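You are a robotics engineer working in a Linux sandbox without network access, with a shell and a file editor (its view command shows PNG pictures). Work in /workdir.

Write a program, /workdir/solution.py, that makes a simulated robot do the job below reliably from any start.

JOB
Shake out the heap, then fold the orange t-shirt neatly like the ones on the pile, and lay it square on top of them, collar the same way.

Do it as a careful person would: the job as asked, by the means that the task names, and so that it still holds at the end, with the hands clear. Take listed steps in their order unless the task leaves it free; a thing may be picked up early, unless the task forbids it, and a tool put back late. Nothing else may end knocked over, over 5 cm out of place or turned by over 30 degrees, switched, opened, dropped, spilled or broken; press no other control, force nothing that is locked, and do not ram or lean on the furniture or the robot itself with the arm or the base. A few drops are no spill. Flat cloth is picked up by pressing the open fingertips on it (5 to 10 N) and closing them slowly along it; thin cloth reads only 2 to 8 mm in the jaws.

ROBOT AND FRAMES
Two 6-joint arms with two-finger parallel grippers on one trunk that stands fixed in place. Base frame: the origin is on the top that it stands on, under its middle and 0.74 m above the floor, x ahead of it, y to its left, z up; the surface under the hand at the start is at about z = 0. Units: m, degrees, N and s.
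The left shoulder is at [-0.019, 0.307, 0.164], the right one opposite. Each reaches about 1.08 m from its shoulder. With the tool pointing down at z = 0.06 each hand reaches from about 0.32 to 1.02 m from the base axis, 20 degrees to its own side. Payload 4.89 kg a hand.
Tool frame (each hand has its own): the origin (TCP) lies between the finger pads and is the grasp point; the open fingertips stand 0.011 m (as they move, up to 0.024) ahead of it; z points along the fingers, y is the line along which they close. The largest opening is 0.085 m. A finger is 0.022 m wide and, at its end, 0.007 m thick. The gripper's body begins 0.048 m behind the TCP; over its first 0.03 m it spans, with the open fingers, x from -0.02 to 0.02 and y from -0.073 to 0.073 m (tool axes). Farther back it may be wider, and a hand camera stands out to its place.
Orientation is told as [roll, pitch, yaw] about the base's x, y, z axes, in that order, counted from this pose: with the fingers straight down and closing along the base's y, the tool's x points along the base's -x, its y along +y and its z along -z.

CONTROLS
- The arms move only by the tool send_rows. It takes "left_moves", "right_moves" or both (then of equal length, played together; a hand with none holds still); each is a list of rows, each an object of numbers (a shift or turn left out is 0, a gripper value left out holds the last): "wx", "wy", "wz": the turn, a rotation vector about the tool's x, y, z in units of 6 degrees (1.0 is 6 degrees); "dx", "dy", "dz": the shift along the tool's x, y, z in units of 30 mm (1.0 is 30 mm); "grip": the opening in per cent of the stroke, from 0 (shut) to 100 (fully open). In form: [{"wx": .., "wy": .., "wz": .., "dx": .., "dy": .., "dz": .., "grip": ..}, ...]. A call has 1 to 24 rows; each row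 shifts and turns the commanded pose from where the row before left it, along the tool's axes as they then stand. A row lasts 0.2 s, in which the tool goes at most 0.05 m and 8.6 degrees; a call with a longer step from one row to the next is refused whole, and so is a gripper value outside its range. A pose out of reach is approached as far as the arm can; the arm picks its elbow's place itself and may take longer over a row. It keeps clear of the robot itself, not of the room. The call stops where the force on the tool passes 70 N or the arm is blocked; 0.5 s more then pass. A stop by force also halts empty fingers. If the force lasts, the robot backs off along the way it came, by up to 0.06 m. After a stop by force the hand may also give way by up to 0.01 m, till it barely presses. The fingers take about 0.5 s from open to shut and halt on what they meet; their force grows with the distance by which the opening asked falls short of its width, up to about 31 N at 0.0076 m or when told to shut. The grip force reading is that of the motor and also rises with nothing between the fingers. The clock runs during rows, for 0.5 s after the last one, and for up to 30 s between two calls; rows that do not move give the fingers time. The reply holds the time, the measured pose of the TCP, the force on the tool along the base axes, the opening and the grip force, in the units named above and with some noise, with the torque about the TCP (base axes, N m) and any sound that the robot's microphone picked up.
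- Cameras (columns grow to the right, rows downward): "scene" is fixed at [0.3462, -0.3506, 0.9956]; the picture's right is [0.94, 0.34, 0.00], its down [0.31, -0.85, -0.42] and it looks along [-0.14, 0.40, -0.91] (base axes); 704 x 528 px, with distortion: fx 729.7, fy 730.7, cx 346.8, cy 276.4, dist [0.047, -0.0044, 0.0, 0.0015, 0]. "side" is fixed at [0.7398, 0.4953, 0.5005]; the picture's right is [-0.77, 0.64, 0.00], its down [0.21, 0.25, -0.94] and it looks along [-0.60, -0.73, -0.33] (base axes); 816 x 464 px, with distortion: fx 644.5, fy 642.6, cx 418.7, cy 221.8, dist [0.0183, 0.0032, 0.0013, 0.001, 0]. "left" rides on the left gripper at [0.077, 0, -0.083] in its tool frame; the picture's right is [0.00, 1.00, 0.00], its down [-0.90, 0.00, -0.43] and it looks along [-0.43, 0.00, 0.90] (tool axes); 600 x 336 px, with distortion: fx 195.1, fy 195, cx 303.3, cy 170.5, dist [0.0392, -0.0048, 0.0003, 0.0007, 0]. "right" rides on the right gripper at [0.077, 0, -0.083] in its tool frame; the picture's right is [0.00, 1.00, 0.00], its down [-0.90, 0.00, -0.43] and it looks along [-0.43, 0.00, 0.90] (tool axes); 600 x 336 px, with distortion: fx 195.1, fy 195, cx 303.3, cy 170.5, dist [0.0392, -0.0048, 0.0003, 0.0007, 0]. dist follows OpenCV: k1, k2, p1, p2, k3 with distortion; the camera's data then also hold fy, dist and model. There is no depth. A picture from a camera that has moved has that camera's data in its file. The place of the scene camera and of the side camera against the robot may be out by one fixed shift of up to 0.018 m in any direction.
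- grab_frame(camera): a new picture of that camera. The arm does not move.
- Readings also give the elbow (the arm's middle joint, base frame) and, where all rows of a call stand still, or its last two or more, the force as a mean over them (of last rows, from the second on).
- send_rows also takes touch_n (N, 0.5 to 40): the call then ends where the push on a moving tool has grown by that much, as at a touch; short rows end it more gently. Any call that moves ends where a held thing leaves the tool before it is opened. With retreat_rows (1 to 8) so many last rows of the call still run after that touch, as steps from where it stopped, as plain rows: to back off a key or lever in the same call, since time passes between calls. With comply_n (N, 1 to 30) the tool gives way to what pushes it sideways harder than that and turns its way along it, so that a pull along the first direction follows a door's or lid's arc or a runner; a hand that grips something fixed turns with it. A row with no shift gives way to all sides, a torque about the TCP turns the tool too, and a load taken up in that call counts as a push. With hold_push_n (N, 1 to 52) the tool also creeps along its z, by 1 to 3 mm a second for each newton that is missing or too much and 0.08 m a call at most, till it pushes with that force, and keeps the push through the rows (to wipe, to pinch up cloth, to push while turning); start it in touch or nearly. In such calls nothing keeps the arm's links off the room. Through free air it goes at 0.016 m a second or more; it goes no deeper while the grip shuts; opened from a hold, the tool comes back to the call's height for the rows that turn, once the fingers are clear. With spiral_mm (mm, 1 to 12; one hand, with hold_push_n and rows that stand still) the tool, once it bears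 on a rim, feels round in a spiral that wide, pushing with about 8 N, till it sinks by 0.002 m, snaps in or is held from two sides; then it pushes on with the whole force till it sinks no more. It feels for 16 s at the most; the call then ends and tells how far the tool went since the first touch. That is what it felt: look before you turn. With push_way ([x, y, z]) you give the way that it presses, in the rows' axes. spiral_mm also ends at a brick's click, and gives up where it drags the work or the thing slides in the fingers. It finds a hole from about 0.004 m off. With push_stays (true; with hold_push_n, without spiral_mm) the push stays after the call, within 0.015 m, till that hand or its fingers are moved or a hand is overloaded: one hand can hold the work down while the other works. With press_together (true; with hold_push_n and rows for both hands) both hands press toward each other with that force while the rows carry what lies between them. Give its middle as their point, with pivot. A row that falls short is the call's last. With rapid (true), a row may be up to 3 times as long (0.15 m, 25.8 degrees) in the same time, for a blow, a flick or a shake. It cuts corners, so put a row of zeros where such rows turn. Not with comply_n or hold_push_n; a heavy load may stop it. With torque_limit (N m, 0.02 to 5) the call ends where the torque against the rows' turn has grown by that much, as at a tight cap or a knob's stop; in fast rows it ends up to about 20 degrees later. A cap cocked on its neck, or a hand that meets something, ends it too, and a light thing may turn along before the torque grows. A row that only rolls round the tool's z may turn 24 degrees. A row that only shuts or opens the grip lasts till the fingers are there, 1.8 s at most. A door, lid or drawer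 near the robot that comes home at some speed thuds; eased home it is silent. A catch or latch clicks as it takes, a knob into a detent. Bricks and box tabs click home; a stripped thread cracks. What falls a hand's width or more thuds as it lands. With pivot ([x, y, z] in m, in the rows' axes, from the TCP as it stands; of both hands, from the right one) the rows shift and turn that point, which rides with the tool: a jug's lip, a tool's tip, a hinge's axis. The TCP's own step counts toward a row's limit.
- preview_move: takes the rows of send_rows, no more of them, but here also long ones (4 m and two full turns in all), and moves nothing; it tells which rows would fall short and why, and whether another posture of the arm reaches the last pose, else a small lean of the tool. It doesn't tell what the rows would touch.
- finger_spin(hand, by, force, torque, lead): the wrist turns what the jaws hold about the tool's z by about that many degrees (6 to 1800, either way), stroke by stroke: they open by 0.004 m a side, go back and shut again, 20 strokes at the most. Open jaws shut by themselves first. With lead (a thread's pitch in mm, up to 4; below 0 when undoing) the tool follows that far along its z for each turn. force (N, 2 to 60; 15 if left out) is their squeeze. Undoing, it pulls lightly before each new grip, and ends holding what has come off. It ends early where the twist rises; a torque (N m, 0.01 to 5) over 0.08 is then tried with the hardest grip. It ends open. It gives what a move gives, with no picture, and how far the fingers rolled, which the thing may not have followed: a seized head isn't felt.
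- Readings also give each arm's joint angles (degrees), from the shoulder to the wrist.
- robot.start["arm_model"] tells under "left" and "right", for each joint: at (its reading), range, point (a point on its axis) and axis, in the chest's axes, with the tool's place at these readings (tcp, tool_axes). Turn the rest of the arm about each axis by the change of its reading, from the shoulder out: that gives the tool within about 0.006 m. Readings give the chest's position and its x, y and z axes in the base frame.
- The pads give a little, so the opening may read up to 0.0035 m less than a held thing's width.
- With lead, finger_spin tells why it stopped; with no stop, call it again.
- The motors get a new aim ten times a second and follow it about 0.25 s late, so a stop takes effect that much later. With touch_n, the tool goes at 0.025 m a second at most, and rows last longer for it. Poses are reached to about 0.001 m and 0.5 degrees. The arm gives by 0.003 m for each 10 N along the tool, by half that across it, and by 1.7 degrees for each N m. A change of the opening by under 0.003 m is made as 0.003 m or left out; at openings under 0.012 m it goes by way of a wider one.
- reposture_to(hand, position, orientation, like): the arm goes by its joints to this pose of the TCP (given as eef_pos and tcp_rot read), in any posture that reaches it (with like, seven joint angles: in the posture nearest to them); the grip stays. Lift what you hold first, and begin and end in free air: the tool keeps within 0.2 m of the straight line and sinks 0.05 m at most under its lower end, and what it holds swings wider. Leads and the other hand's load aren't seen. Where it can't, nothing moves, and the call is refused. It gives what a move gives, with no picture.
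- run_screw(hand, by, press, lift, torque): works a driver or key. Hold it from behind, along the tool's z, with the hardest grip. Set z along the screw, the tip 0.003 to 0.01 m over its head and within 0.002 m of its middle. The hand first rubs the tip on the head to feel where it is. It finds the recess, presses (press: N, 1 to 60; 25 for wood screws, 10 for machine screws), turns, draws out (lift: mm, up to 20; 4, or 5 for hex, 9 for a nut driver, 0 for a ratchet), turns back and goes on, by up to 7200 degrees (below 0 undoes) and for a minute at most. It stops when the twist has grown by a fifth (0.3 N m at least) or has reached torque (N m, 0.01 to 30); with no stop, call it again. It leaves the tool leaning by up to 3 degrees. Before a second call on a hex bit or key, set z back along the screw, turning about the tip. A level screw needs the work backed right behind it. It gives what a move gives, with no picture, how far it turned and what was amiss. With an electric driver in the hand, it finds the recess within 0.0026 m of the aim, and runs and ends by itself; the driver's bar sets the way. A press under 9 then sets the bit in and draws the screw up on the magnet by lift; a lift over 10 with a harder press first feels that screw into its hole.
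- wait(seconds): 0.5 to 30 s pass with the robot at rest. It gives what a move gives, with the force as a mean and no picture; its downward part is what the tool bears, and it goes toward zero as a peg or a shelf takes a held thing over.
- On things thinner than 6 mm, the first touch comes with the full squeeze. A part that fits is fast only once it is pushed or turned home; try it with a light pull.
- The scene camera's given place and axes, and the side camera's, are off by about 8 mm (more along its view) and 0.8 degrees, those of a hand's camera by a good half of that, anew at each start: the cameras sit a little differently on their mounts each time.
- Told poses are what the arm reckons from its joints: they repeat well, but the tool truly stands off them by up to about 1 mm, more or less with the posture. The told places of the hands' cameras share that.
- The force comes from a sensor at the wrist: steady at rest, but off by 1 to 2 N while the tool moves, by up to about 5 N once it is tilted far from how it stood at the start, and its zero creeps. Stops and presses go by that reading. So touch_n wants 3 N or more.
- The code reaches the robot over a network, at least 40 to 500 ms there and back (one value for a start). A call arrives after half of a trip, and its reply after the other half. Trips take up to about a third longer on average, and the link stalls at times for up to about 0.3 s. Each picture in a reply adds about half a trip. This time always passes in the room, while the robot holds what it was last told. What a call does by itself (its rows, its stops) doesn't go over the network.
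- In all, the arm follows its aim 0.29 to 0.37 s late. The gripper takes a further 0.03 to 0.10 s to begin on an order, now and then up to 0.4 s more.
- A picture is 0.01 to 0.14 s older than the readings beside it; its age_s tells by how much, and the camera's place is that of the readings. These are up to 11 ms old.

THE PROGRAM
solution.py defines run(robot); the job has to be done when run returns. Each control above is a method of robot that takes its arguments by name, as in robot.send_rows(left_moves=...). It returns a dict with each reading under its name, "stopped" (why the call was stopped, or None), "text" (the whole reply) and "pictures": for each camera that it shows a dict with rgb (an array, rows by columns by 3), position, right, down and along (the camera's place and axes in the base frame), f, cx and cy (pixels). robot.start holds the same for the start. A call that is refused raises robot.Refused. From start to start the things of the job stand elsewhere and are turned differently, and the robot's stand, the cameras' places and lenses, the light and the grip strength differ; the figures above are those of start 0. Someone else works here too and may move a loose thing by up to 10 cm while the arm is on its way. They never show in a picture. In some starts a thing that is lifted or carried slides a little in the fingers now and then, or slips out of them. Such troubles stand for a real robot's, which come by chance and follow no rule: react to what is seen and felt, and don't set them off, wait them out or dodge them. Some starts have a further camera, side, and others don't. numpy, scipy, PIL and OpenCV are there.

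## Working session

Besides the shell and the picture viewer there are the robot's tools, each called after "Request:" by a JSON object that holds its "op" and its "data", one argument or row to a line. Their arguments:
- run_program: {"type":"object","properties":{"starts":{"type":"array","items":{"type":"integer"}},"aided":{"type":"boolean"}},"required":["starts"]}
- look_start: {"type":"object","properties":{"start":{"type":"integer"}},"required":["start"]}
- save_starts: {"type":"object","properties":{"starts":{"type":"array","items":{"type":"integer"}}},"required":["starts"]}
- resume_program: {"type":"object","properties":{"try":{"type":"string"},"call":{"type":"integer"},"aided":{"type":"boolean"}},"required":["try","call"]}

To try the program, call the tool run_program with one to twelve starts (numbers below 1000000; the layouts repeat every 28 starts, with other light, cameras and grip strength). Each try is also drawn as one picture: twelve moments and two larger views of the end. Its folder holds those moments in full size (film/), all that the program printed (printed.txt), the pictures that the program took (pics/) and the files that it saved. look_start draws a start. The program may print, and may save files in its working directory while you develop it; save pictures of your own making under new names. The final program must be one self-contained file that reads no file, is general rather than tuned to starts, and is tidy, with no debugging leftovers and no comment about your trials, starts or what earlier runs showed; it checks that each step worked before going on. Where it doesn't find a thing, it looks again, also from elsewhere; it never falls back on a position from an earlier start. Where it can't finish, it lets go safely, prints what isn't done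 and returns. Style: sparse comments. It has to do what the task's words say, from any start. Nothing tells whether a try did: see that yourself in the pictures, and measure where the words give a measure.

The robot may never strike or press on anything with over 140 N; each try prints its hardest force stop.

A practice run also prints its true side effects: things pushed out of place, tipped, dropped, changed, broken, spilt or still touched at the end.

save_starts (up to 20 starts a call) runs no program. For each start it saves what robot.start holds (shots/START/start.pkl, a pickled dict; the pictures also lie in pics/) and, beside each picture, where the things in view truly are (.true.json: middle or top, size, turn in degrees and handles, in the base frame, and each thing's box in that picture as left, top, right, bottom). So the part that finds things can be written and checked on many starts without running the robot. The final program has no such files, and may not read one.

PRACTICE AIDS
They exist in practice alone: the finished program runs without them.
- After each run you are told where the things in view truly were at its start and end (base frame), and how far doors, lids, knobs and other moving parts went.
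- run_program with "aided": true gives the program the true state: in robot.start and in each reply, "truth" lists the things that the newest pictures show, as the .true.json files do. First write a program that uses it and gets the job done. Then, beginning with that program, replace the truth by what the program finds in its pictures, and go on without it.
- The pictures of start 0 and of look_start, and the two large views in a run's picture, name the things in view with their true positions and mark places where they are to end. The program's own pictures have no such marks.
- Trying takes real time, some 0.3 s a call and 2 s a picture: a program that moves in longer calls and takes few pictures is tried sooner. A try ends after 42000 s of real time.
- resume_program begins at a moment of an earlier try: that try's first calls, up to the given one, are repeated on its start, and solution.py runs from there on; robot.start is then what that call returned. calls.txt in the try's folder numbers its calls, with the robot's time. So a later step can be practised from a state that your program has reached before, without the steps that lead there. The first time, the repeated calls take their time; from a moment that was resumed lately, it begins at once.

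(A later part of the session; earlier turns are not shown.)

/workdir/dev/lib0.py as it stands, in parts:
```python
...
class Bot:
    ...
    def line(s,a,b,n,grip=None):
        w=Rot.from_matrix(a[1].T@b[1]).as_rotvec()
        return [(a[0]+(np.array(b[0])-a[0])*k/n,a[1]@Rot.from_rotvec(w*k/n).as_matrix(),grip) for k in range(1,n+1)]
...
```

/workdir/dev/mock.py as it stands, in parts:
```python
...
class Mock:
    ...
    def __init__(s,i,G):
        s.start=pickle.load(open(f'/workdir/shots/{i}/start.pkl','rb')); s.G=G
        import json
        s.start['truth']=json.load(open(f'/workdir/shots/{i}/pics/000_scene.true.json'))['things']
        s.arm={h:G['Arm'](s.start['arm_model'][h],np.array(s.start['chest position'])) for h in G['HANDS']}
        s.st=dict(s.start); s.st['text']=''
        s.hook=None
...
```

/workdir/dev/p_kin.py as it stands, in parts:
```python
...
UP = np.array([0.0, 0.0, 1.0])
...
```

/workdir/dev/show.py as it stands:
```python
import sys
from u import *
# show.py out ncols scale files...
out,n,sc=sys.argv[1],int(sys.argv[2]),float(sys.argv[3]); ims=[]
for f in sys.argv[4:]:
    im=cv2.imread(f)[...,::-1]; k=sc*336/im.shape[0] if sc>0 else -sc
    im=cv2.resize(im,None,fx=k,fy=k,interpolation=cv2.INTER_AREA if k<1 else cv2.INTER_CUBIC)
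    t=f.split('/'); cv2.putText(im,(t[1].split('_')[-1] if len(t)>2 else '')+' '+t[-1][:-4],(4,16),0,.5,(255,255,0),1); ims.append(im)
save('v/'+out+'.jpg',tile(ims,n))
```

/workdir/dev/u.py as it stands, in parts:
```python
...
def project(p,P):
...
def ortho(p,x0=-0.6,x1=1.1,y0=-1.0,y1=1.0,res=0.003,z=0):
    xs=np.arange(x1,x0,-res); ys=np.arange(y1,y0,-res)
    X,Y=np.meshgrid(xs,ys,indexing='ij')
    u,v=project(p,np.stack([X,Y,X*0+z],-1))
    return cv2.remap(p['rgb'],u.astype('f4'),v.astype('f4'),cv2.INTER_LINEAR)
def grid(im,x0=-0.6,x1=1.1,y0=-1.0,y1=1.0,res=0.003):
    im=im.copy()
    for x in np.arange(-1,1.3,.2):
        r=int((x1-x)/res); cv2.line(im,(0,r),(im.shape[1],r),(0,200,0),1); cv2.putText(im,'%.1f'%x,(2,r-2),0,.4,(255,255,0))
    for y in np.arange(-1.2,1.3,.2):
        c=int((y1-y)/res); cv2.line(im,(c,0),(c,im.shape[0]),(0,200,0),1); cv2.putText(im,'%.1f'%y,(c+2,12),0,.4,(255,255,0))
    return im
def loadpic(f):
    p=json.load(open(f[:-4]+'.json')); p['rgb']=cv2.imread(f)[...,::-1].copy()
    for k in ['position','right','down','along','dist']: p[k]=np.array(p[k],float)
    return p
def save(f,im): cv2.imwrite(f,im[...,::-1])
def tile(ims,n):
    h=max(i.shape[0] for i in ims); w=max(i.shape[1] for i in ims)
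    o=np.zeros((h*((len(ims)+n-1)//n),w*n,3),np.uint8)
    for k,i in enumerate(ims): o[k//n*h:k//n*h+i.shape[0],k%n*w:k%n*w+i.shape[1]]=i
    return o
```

View /workdir/v/a.jpg

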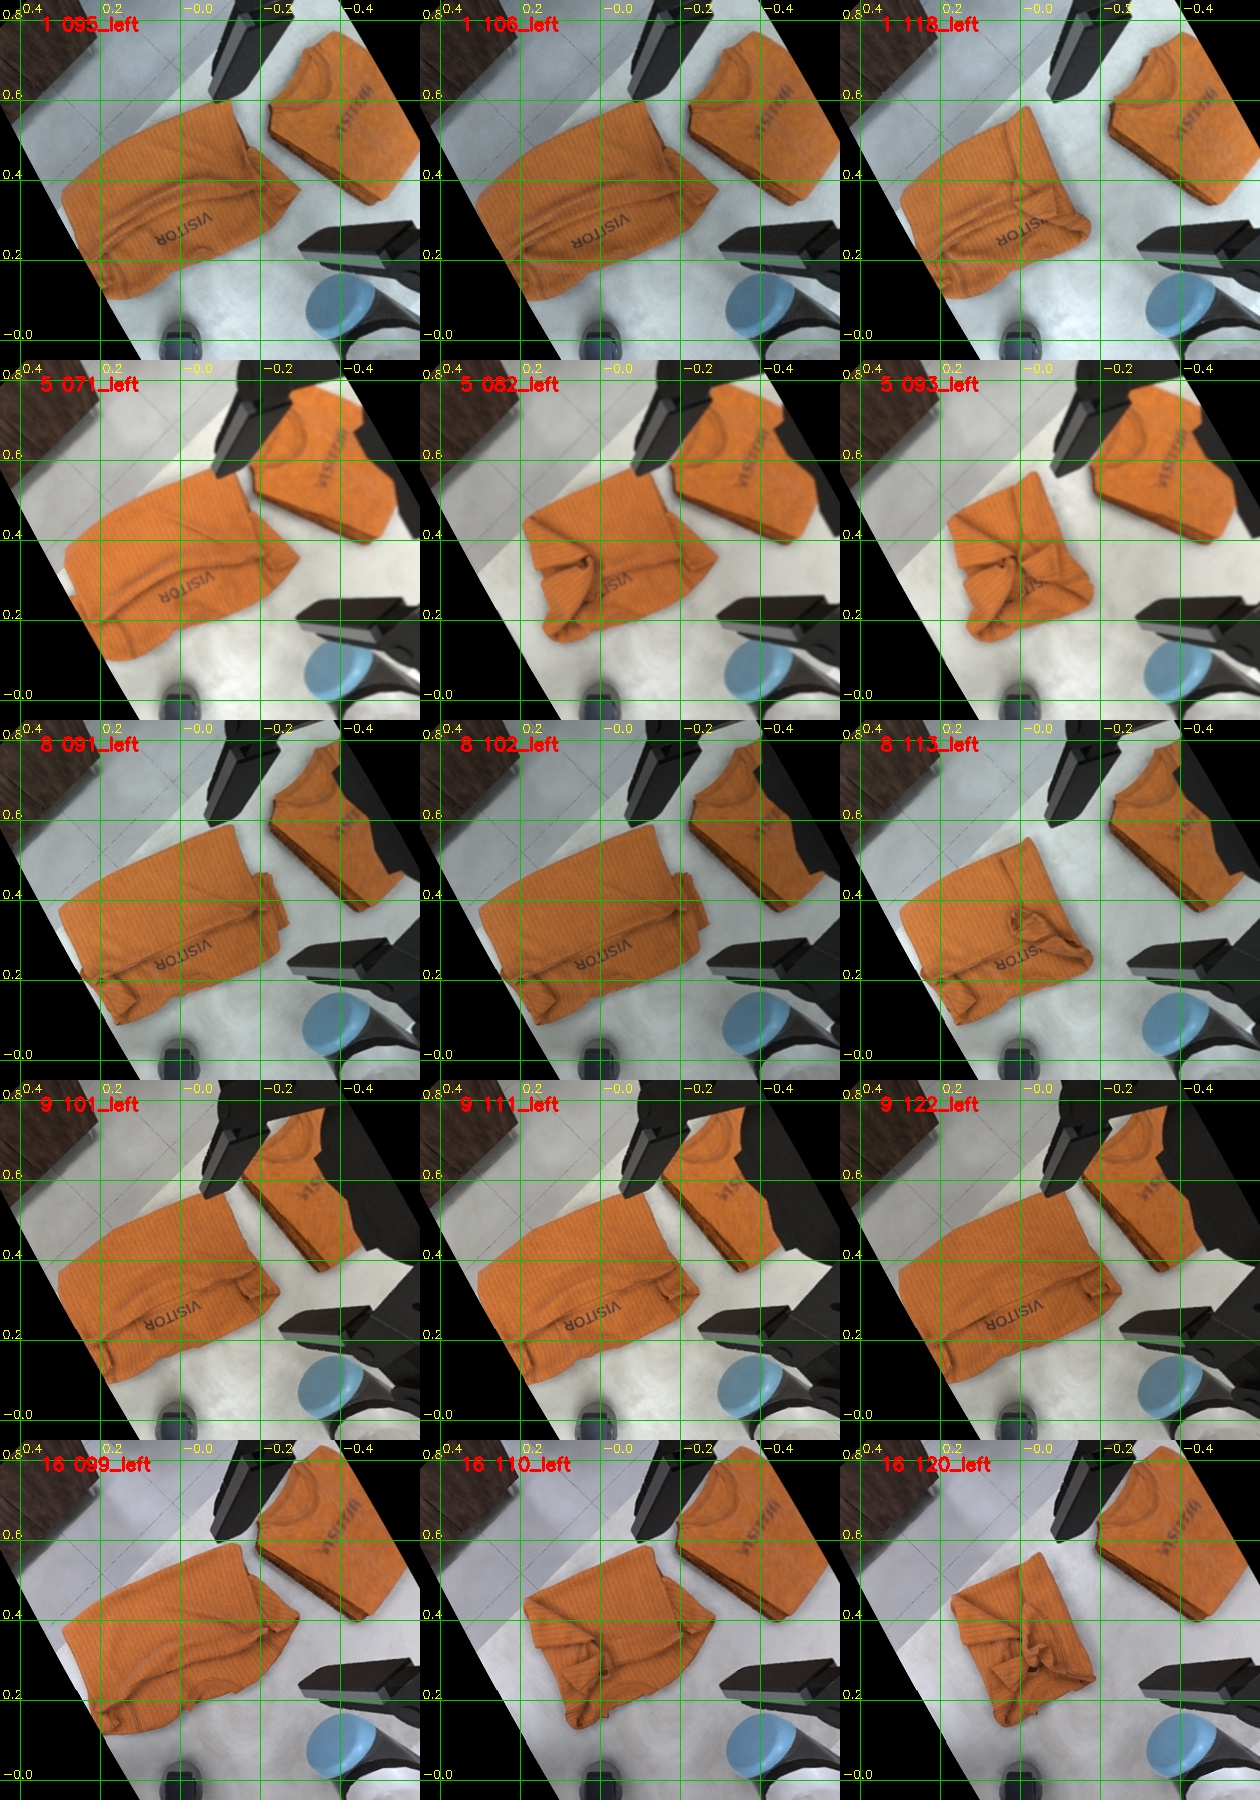

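```bash
cd /workdir && for s in 1 2 5 6 7 8 9 11 16 22 24 26; do echo $s $(ls runs/006_start$s/pics | grep -c side.png) $(grep -c "^apart" runs/006_start$s/printed.txt) $(grep "neck at" runs/006_start$s/printed.txt) $(grep -E "stopped in" runs/006_start$s/printed.txt | grep -v "^ *X" | awk '{print $1}' | tr '\n' ' '); done; fs=""; for s in 24 16 5; do fs="$fs $(ls runs/006_start$s/pics/*_side.png | tail -5 | sed -n '2,5p')"; done; python3 dev/show.py a 4 1 $fs
```

```text
1 17 2 neck at 0.09727120102647224
2 13 2 neck at 0.0840478923854001 84 85 86 <run_path>.Failed:
5 15 1 neck at 0.0953413235084345
6 17 2 neck at 0.06634923548955382 81
7 18 2 neck at 0.08268717857194383 87 88
8 17 2 neck at 0.07412981682526006
9 18 2 neck at 0.0880811000458492 94
11 17 2 neck at 0.07861980682947227 83
16 18 2 neck at 0.06544292770251718
22 12 2 neck at 0.029302997581869574 74
24 17 2 neck at 0.09474037203917411
26 14 2 neck at 0.0853157471706222 92 94 <run_path>.Failed:
```

View /workdir/v/a.jpg

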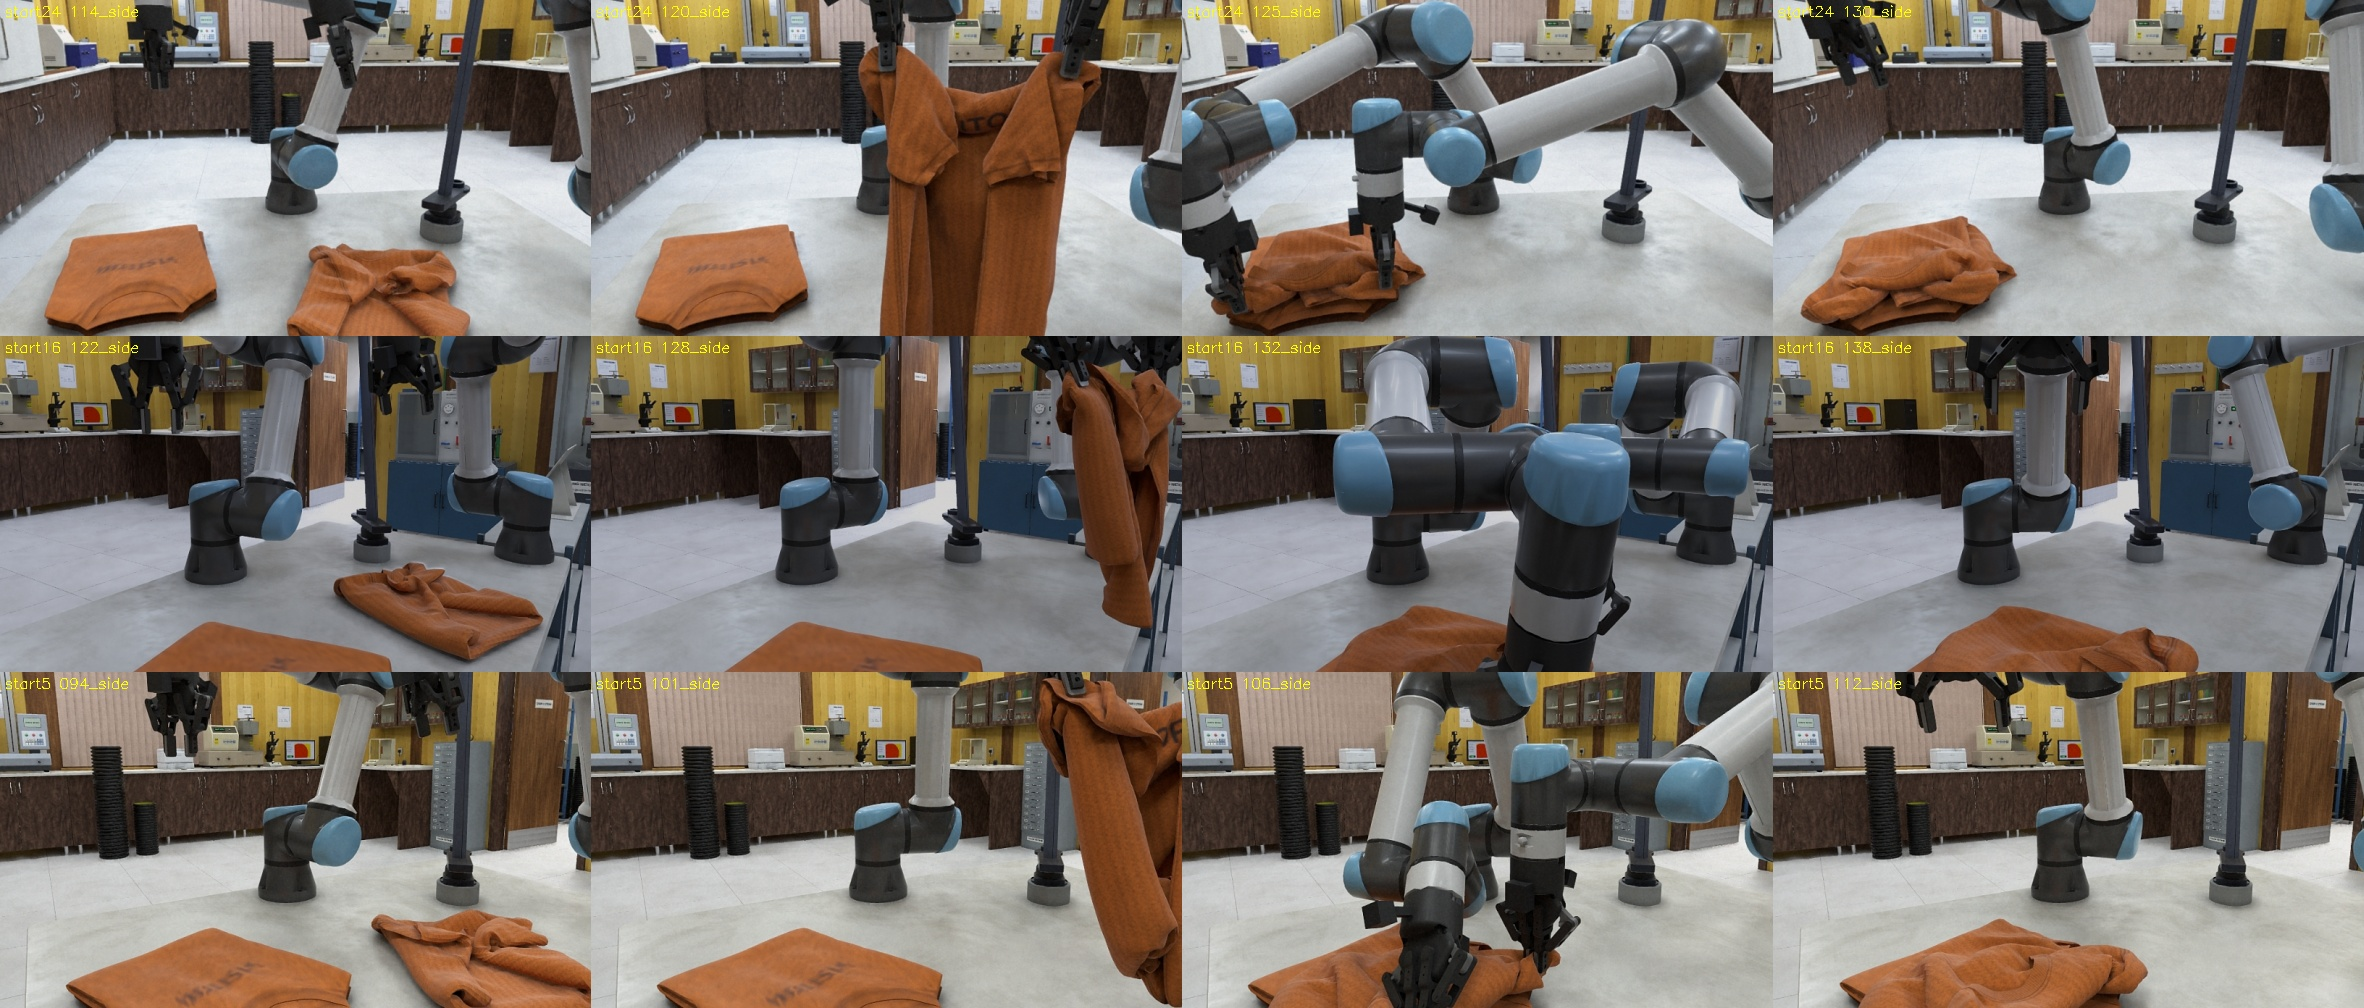

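```bash
cd /workdir
cat > dev/m1.py <<'E'
from u import *
import json
B=np.array([.06,.42]);R=np.array([.06,-.42])
for i in range(28):
    t=[t for t in json.load(open(f'shots/{i}/pics/000_scene.true.json'))['things'] if t['name'].startswith('folded')]
    import pickle
    al=[]
    for f in glob.glob(f'shots/{i}/pics/*.true.json'): al+=[t for t in json.load(open(f))['things'] if t['name'].startswith('folded')]
    if not al: print(i,'none'); continue
    t=max(al,key=lambda t:t['centre'][2]); a=np.radians(t['yaw']+90); e=np.array([np.cos(a),np.sin(a)]); n=np.array([-e[1],e[0]]); c=np.array(t['centre'][:2])
    print(i,t['centre'],t['yaw'],t['size'],'far L %.3f'%np.linalg.norm(c+.09*e-.143*n-B),'near R %.3f'%np.linalg.norm(c-.17*e+.13*n-R),'u near %.2f %.2f'%tuple((c+k*e+.143*n)@[.7071,-.7071] for k in(-.186,.186)))
def local(p,c,yaw,z,W=.4,L=.45,res=.001):
    a=np.radians(yaw+90); e=np.array([np.cos(a),np.sin(a),0]); n=np.array([-e[1],e[0],0])
    X,Y=np.meshgrid(np.arange(L,-L,-res),np.arange(W,-W,-res),indexing='ij')
    u,v=project(p,np.array([c[0],c[1],z])+X[...,None]*e+Y[...,None]*n); im=cv2.remap(p['rgb'],u.astype('f4'),v.astype('f4'),cv2.INTER_CUBIC)
    for k in np.arange(-.4,.41,.05):
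        r=int(round((L-k)/res)); cv2.line(im,(0,r),(im.shape[1],r),(0,255,0) if abs(k)>.01 else (0,0,255),1); cv2.putText(im,'%.2f'%k,(2,r-2),0,.4,(0,0,255))
        r=int(round((W-k)/res)); cv2.line(im,(r,0),(r,im.shape[0]),(0,255,0) if abs(k)>.01 else (0,0,255),1)
    return im
P='runs/006_start24/pics/'
save('v/a.jpg',tile([local(loadpic(P+'003_right.png'),(.577,-.398),-35,.04,.25,.3),local(loadpic(P+'078_left.png'),(.246,-.049),115,.003,.4,.3),local(loadpic(P+'036_right.png'),(.377,.22),115,.003,.4,.3),local(loadpic(P+'067_left.png'),(.28,.019),-92,.003,.4,.3)],2))
E
PYTHONPATH=dev python3 dev/m1.py
```

```text
Traceback (most recent call last):
  File "/workdir/dev/m1.py", line 1, in <module>
    from u import *
  File "/workdir/dev/u.py", line 1, in <module>
    import pickle,json,numpy as np,cv2,glob,os
ModuleNotFoundError: No module named 'cv2'
```

View /workdir/v/a.jpg

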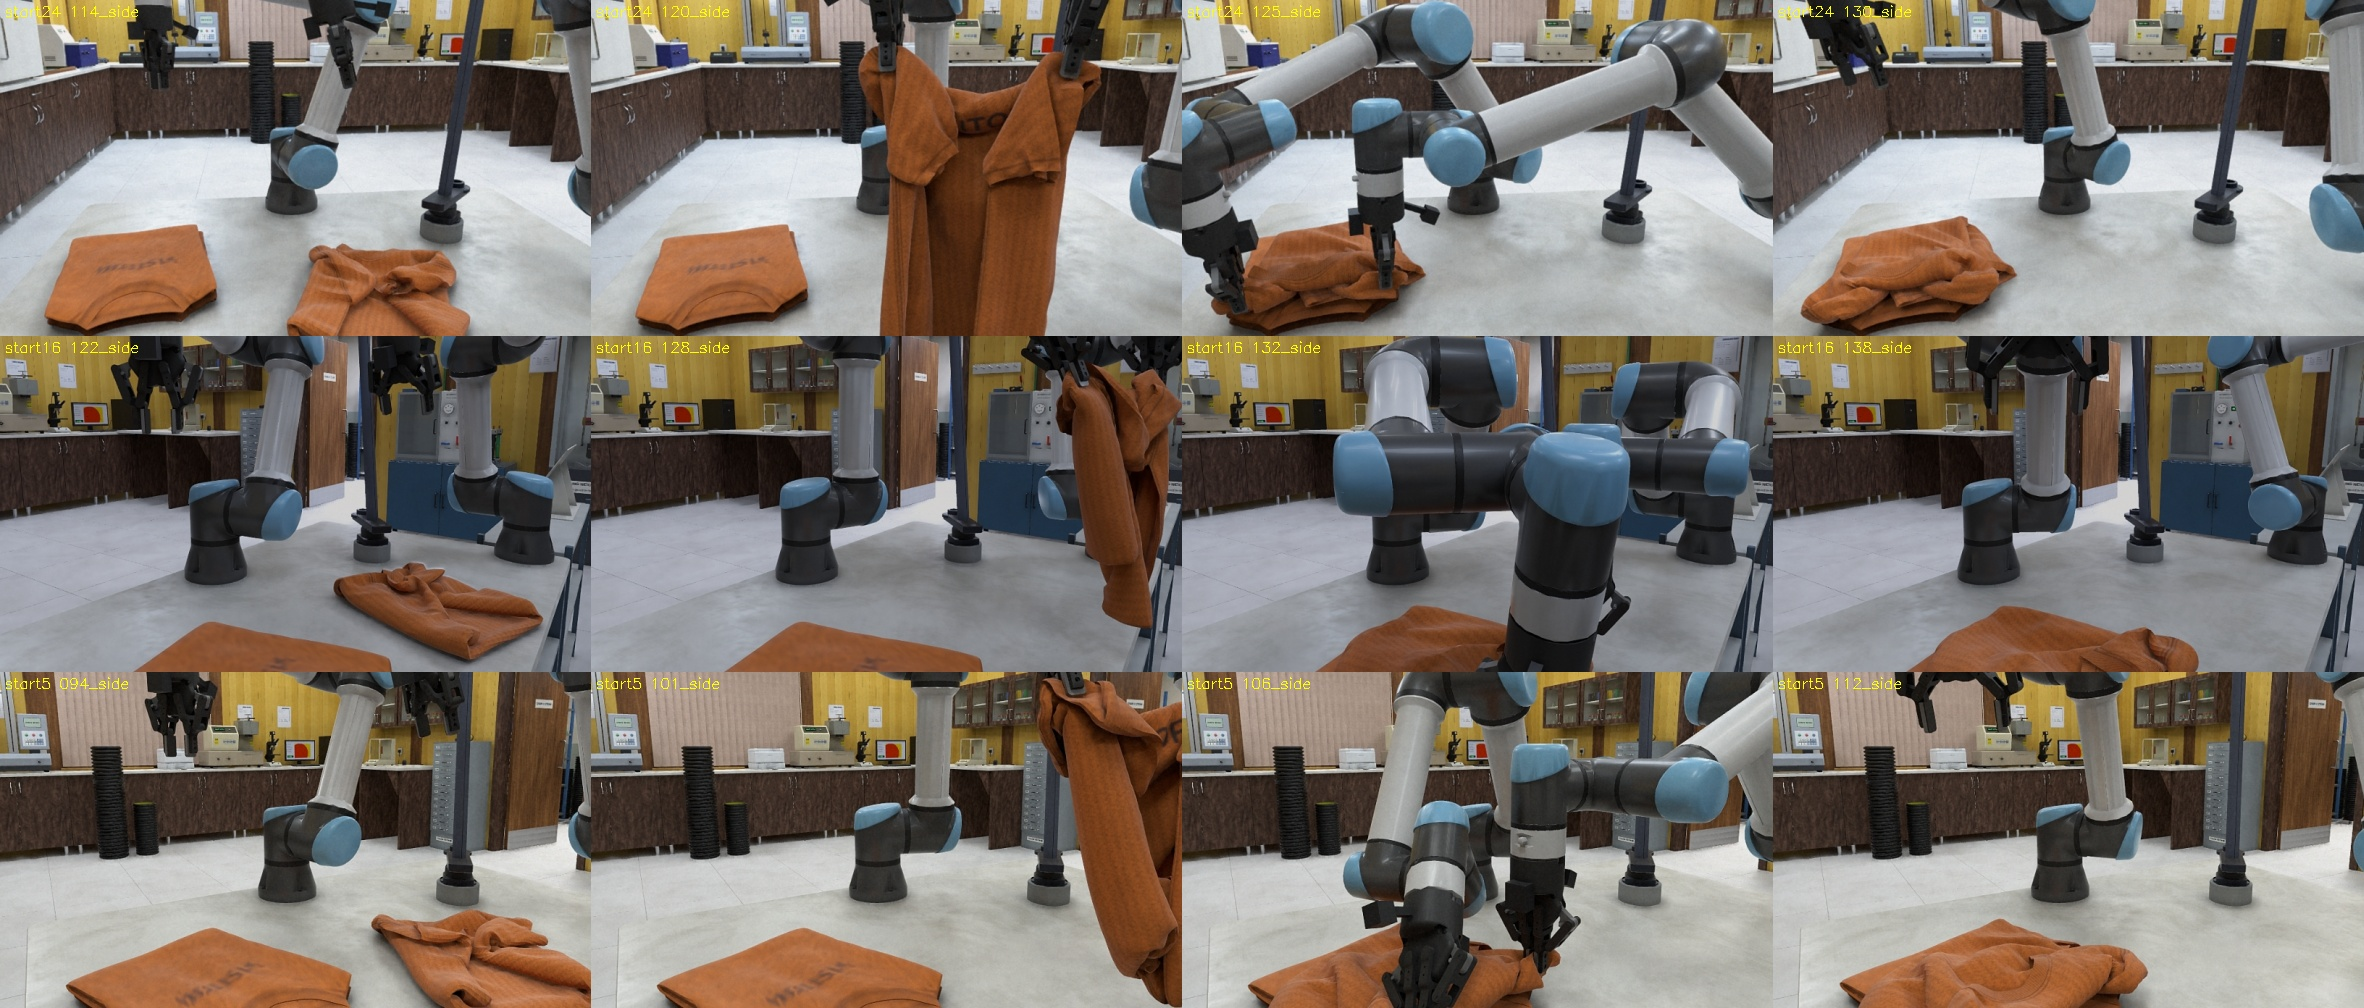

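```bash
cd /workdir && python3 dev/m1.py
```

```text
0 [0.578, -0.368, 0.029] -49.0 [0.286, 0.372, 0.02] far L 1.078 near R 0.307 u near 0.51 0.54
1 [0.548, -0.406, 0.029] -34.0 [0.286, 0.372, 0.02] far L 1.060 near R 0.290 u near 0.57 0.50
2 [0.589, -0.248, 0.029] -30.0 [0.286, 0.372, 0.02] far L 0.962 near R 0.343 u near 0.50 0.41
3 [0.565, -0.341, 0.029] -45.0 [0.286, 0.372, 0.02] far L 1.042 near R 0.297 u near 0.50 0.50
4 [0.441, 0.491, 0.029] 67.0 [0.286, 0.372, 0.02] far L 0.426 near R 0.873 u near 0.19 -0.15
5 [0.593, -0.359, 0.029] -23.0 [0.286, 0.372, 0.02] far L 1.027 near R 0.350 u near 0.61 0.47
6 [0.549, -0.305, 0.029] -55.0 [0.286, 0.372, 0.02] far L 1.020 near R 0.302 u near 0.43 0.50
7 [0.61, -0.35, 0.029] -43.0 [0.286, 0.372, 0.02] far L 1.075 near R 0.341 u near 0.54 0.53
8 [0.588, -0.411, 0.029] -42.0 [0.286, 0.372, 0.02] far L 1.105 near R 0.319 u near 0.57 0.55
9 [0.601, -0.354, 0.029] -48.0 [0.286, 0.372, 0.02] far L 1.081 near R 0.331 u near 0.52 0.54
10 [0.55, -0.34, 0.029] -47.0 [0.286, 0.372, 0.02] far L 1.035 near R 0.283 u near 0.48 0.49
11 [0.558, -0.395, 0.029] -44.0 [0.286, 0.372, 0.02] far L 1.078 near R 0.286 u near 0.53 0.53
12 [0.548, -0.371, 0.029] -23.0 [0.286, 0.372, 0.02] far L 1.006 near R 0.307 u near 0.59 0.45
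13 [0.559, -0.296, 0.029] -36.0 [0.286, 0.372, 0.02] far L 0.987 near R 0.301 u near 0.49 0.43
14 [0.576, -0.345, 0.029] -35.0 [0.286, 0.372, 0.02] far L 1.033 near R 0.312 u near 0.54 0.48
15 [0.573, -0.236, 0.029] -52.0 [0.286, 0.372, 0.02] far L 0.980 near R 0.350 u near 0.41 0.45
16 [0.607, -0.373, 0.029] -34.0 [0.286, 0.372, 0.02] far L 1.072 near R 0.345 u near 0.59 0.52
17 [0.555, -0.355, 0.029] -26.0 [0.286, 0.372, 0.02] far L 1.006 near R 0.305 u near 0.57 0.45
18 [0.587, -0.366, 0.029] -24.0 [0.286, 0.372, 0.02] far L 1.031 near R 0.343 u near 0.61 0.47
19 [0.571, -0.303, 0.029] -42.0 [0.286, 0.372, 0.02] far L 1.012 near R 0.311 u near 0.48 0.47
20 [0.58, -0.344, 0.029] -32.0 [0.286, 0.372, 0.02] far L 1.028 near R 0.320 u near 0.56 0.47
21 [0.559, -0.315, 0.029] -34.0 [0.286, 0.372, 0.02] far L 0.997 near R 0.298 u near 0.51 0.44
22 [0.575, -0.382, 0.029] -51.0 [0.286, 0.372, 0.02] far L 1.090 near R 0.303 u near 0.52 0.55
23 [0.574, -0.291, 0.029] -50.0 [0.286, 0.372, 0.02] far L 1.018 near R 0.323 u near 0.45 0.49
24 [0.577, -0.398, 0.029] -35.0 [0.286, 0.372, 0.02] far L 1.074 near R 0.316 u near 0.58 0.52
25 [0.521, -0.393, 0.029] -37.0 [0.286, 0.372, 0.02] far L 1.039 near R 0.257 u near 0.53 0.48
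26 [0.578, -0.254, 0.029] -33.0 [0.286, 0.372, 0.02] far L 0.964 near R 0.330 u near 0.49 0.41
27 [0.566, -0.374, 0.029] -46.0 [0.286, 0.372, 0.02] far L 1.070 near R 0.294 u near 0.52 0.52
```

View /workdir/v/a.jpg

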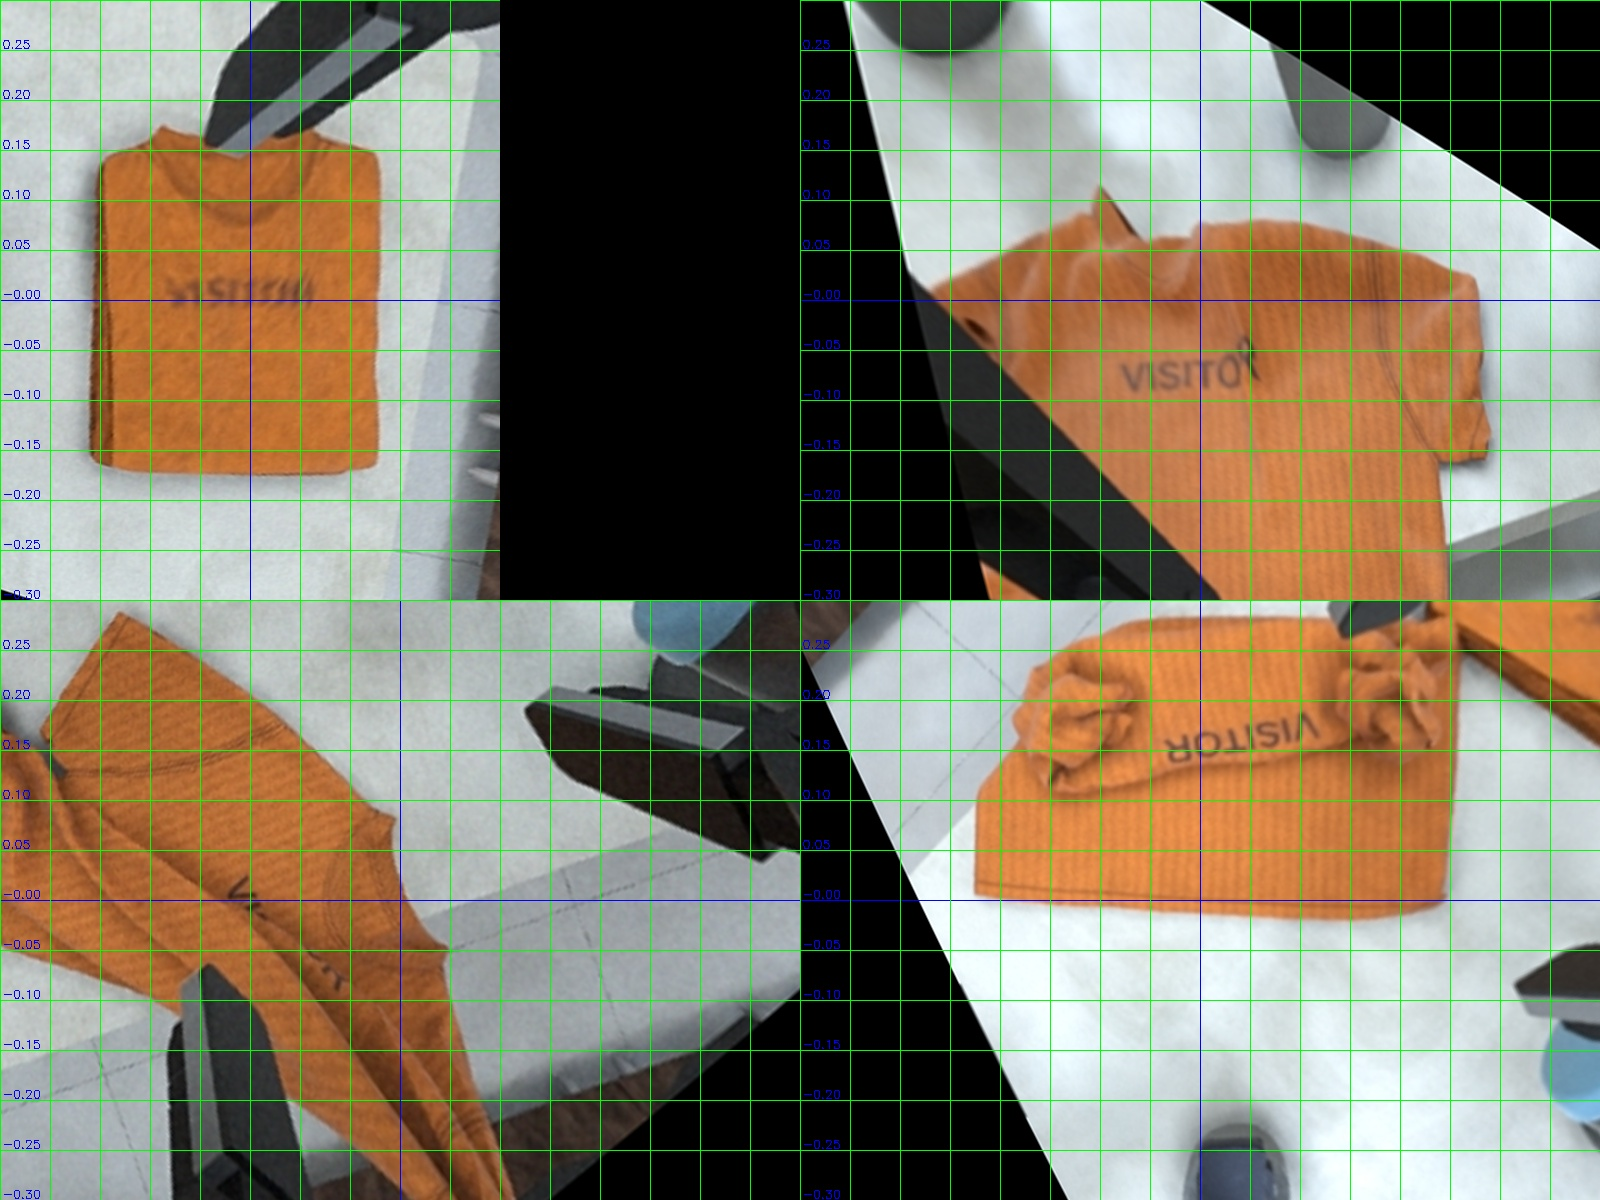

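```bash
cd /workdir && cat > dev/s2.py <<'E'
from u import *
ims=[]
a=dict(x0=-.05,x1=.8,y0=-.5,y1=.5,res=.003)
for s in (1,2,5,7,9,16,26):
    fs=sorted(f for c in ('left','right') for f in glob.glob(f'runs/006_start{s}/pics/*_{c}.png'))
    ps=[(f,loadpic(f)) for f in fs]
    prs=[(ps[i],ps[i+1]) for i in range(4,len(ps)-1) if 'left' in ps[i][0] and 'right' in ps[i+1][0] and int(ps[i+1][0].split('/')[-1][:3])-int(ps[i][0].split('/')[-1][:3])==1][:3]
    for pr in prs:
        for f,p in pr:
            im=grid(ortho(p,z=.005,**a),**a); cv2.putText(im,'%d '%s+os.path.basename(f)[:-4],(40,30),0,.6,(255,0,0),2); ims.append(im)
save('v/a.jpg',tile(ims,6))
E
python3 dev/s2.py
```

```text
(no output)
```

View /workdir/v/a.jpg

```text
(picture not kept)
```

```bash
cd /workdir && fs=""; for s in 1 2 5 6 7 8 9 11 16 22 24 26; do fs="$fs runs/006_start$s/pics/002_left.png runs/006_start$s/pics/003_right.png"; done; python3 dev/show.py a 4 .8 $fs
```

```text
(no output)
```

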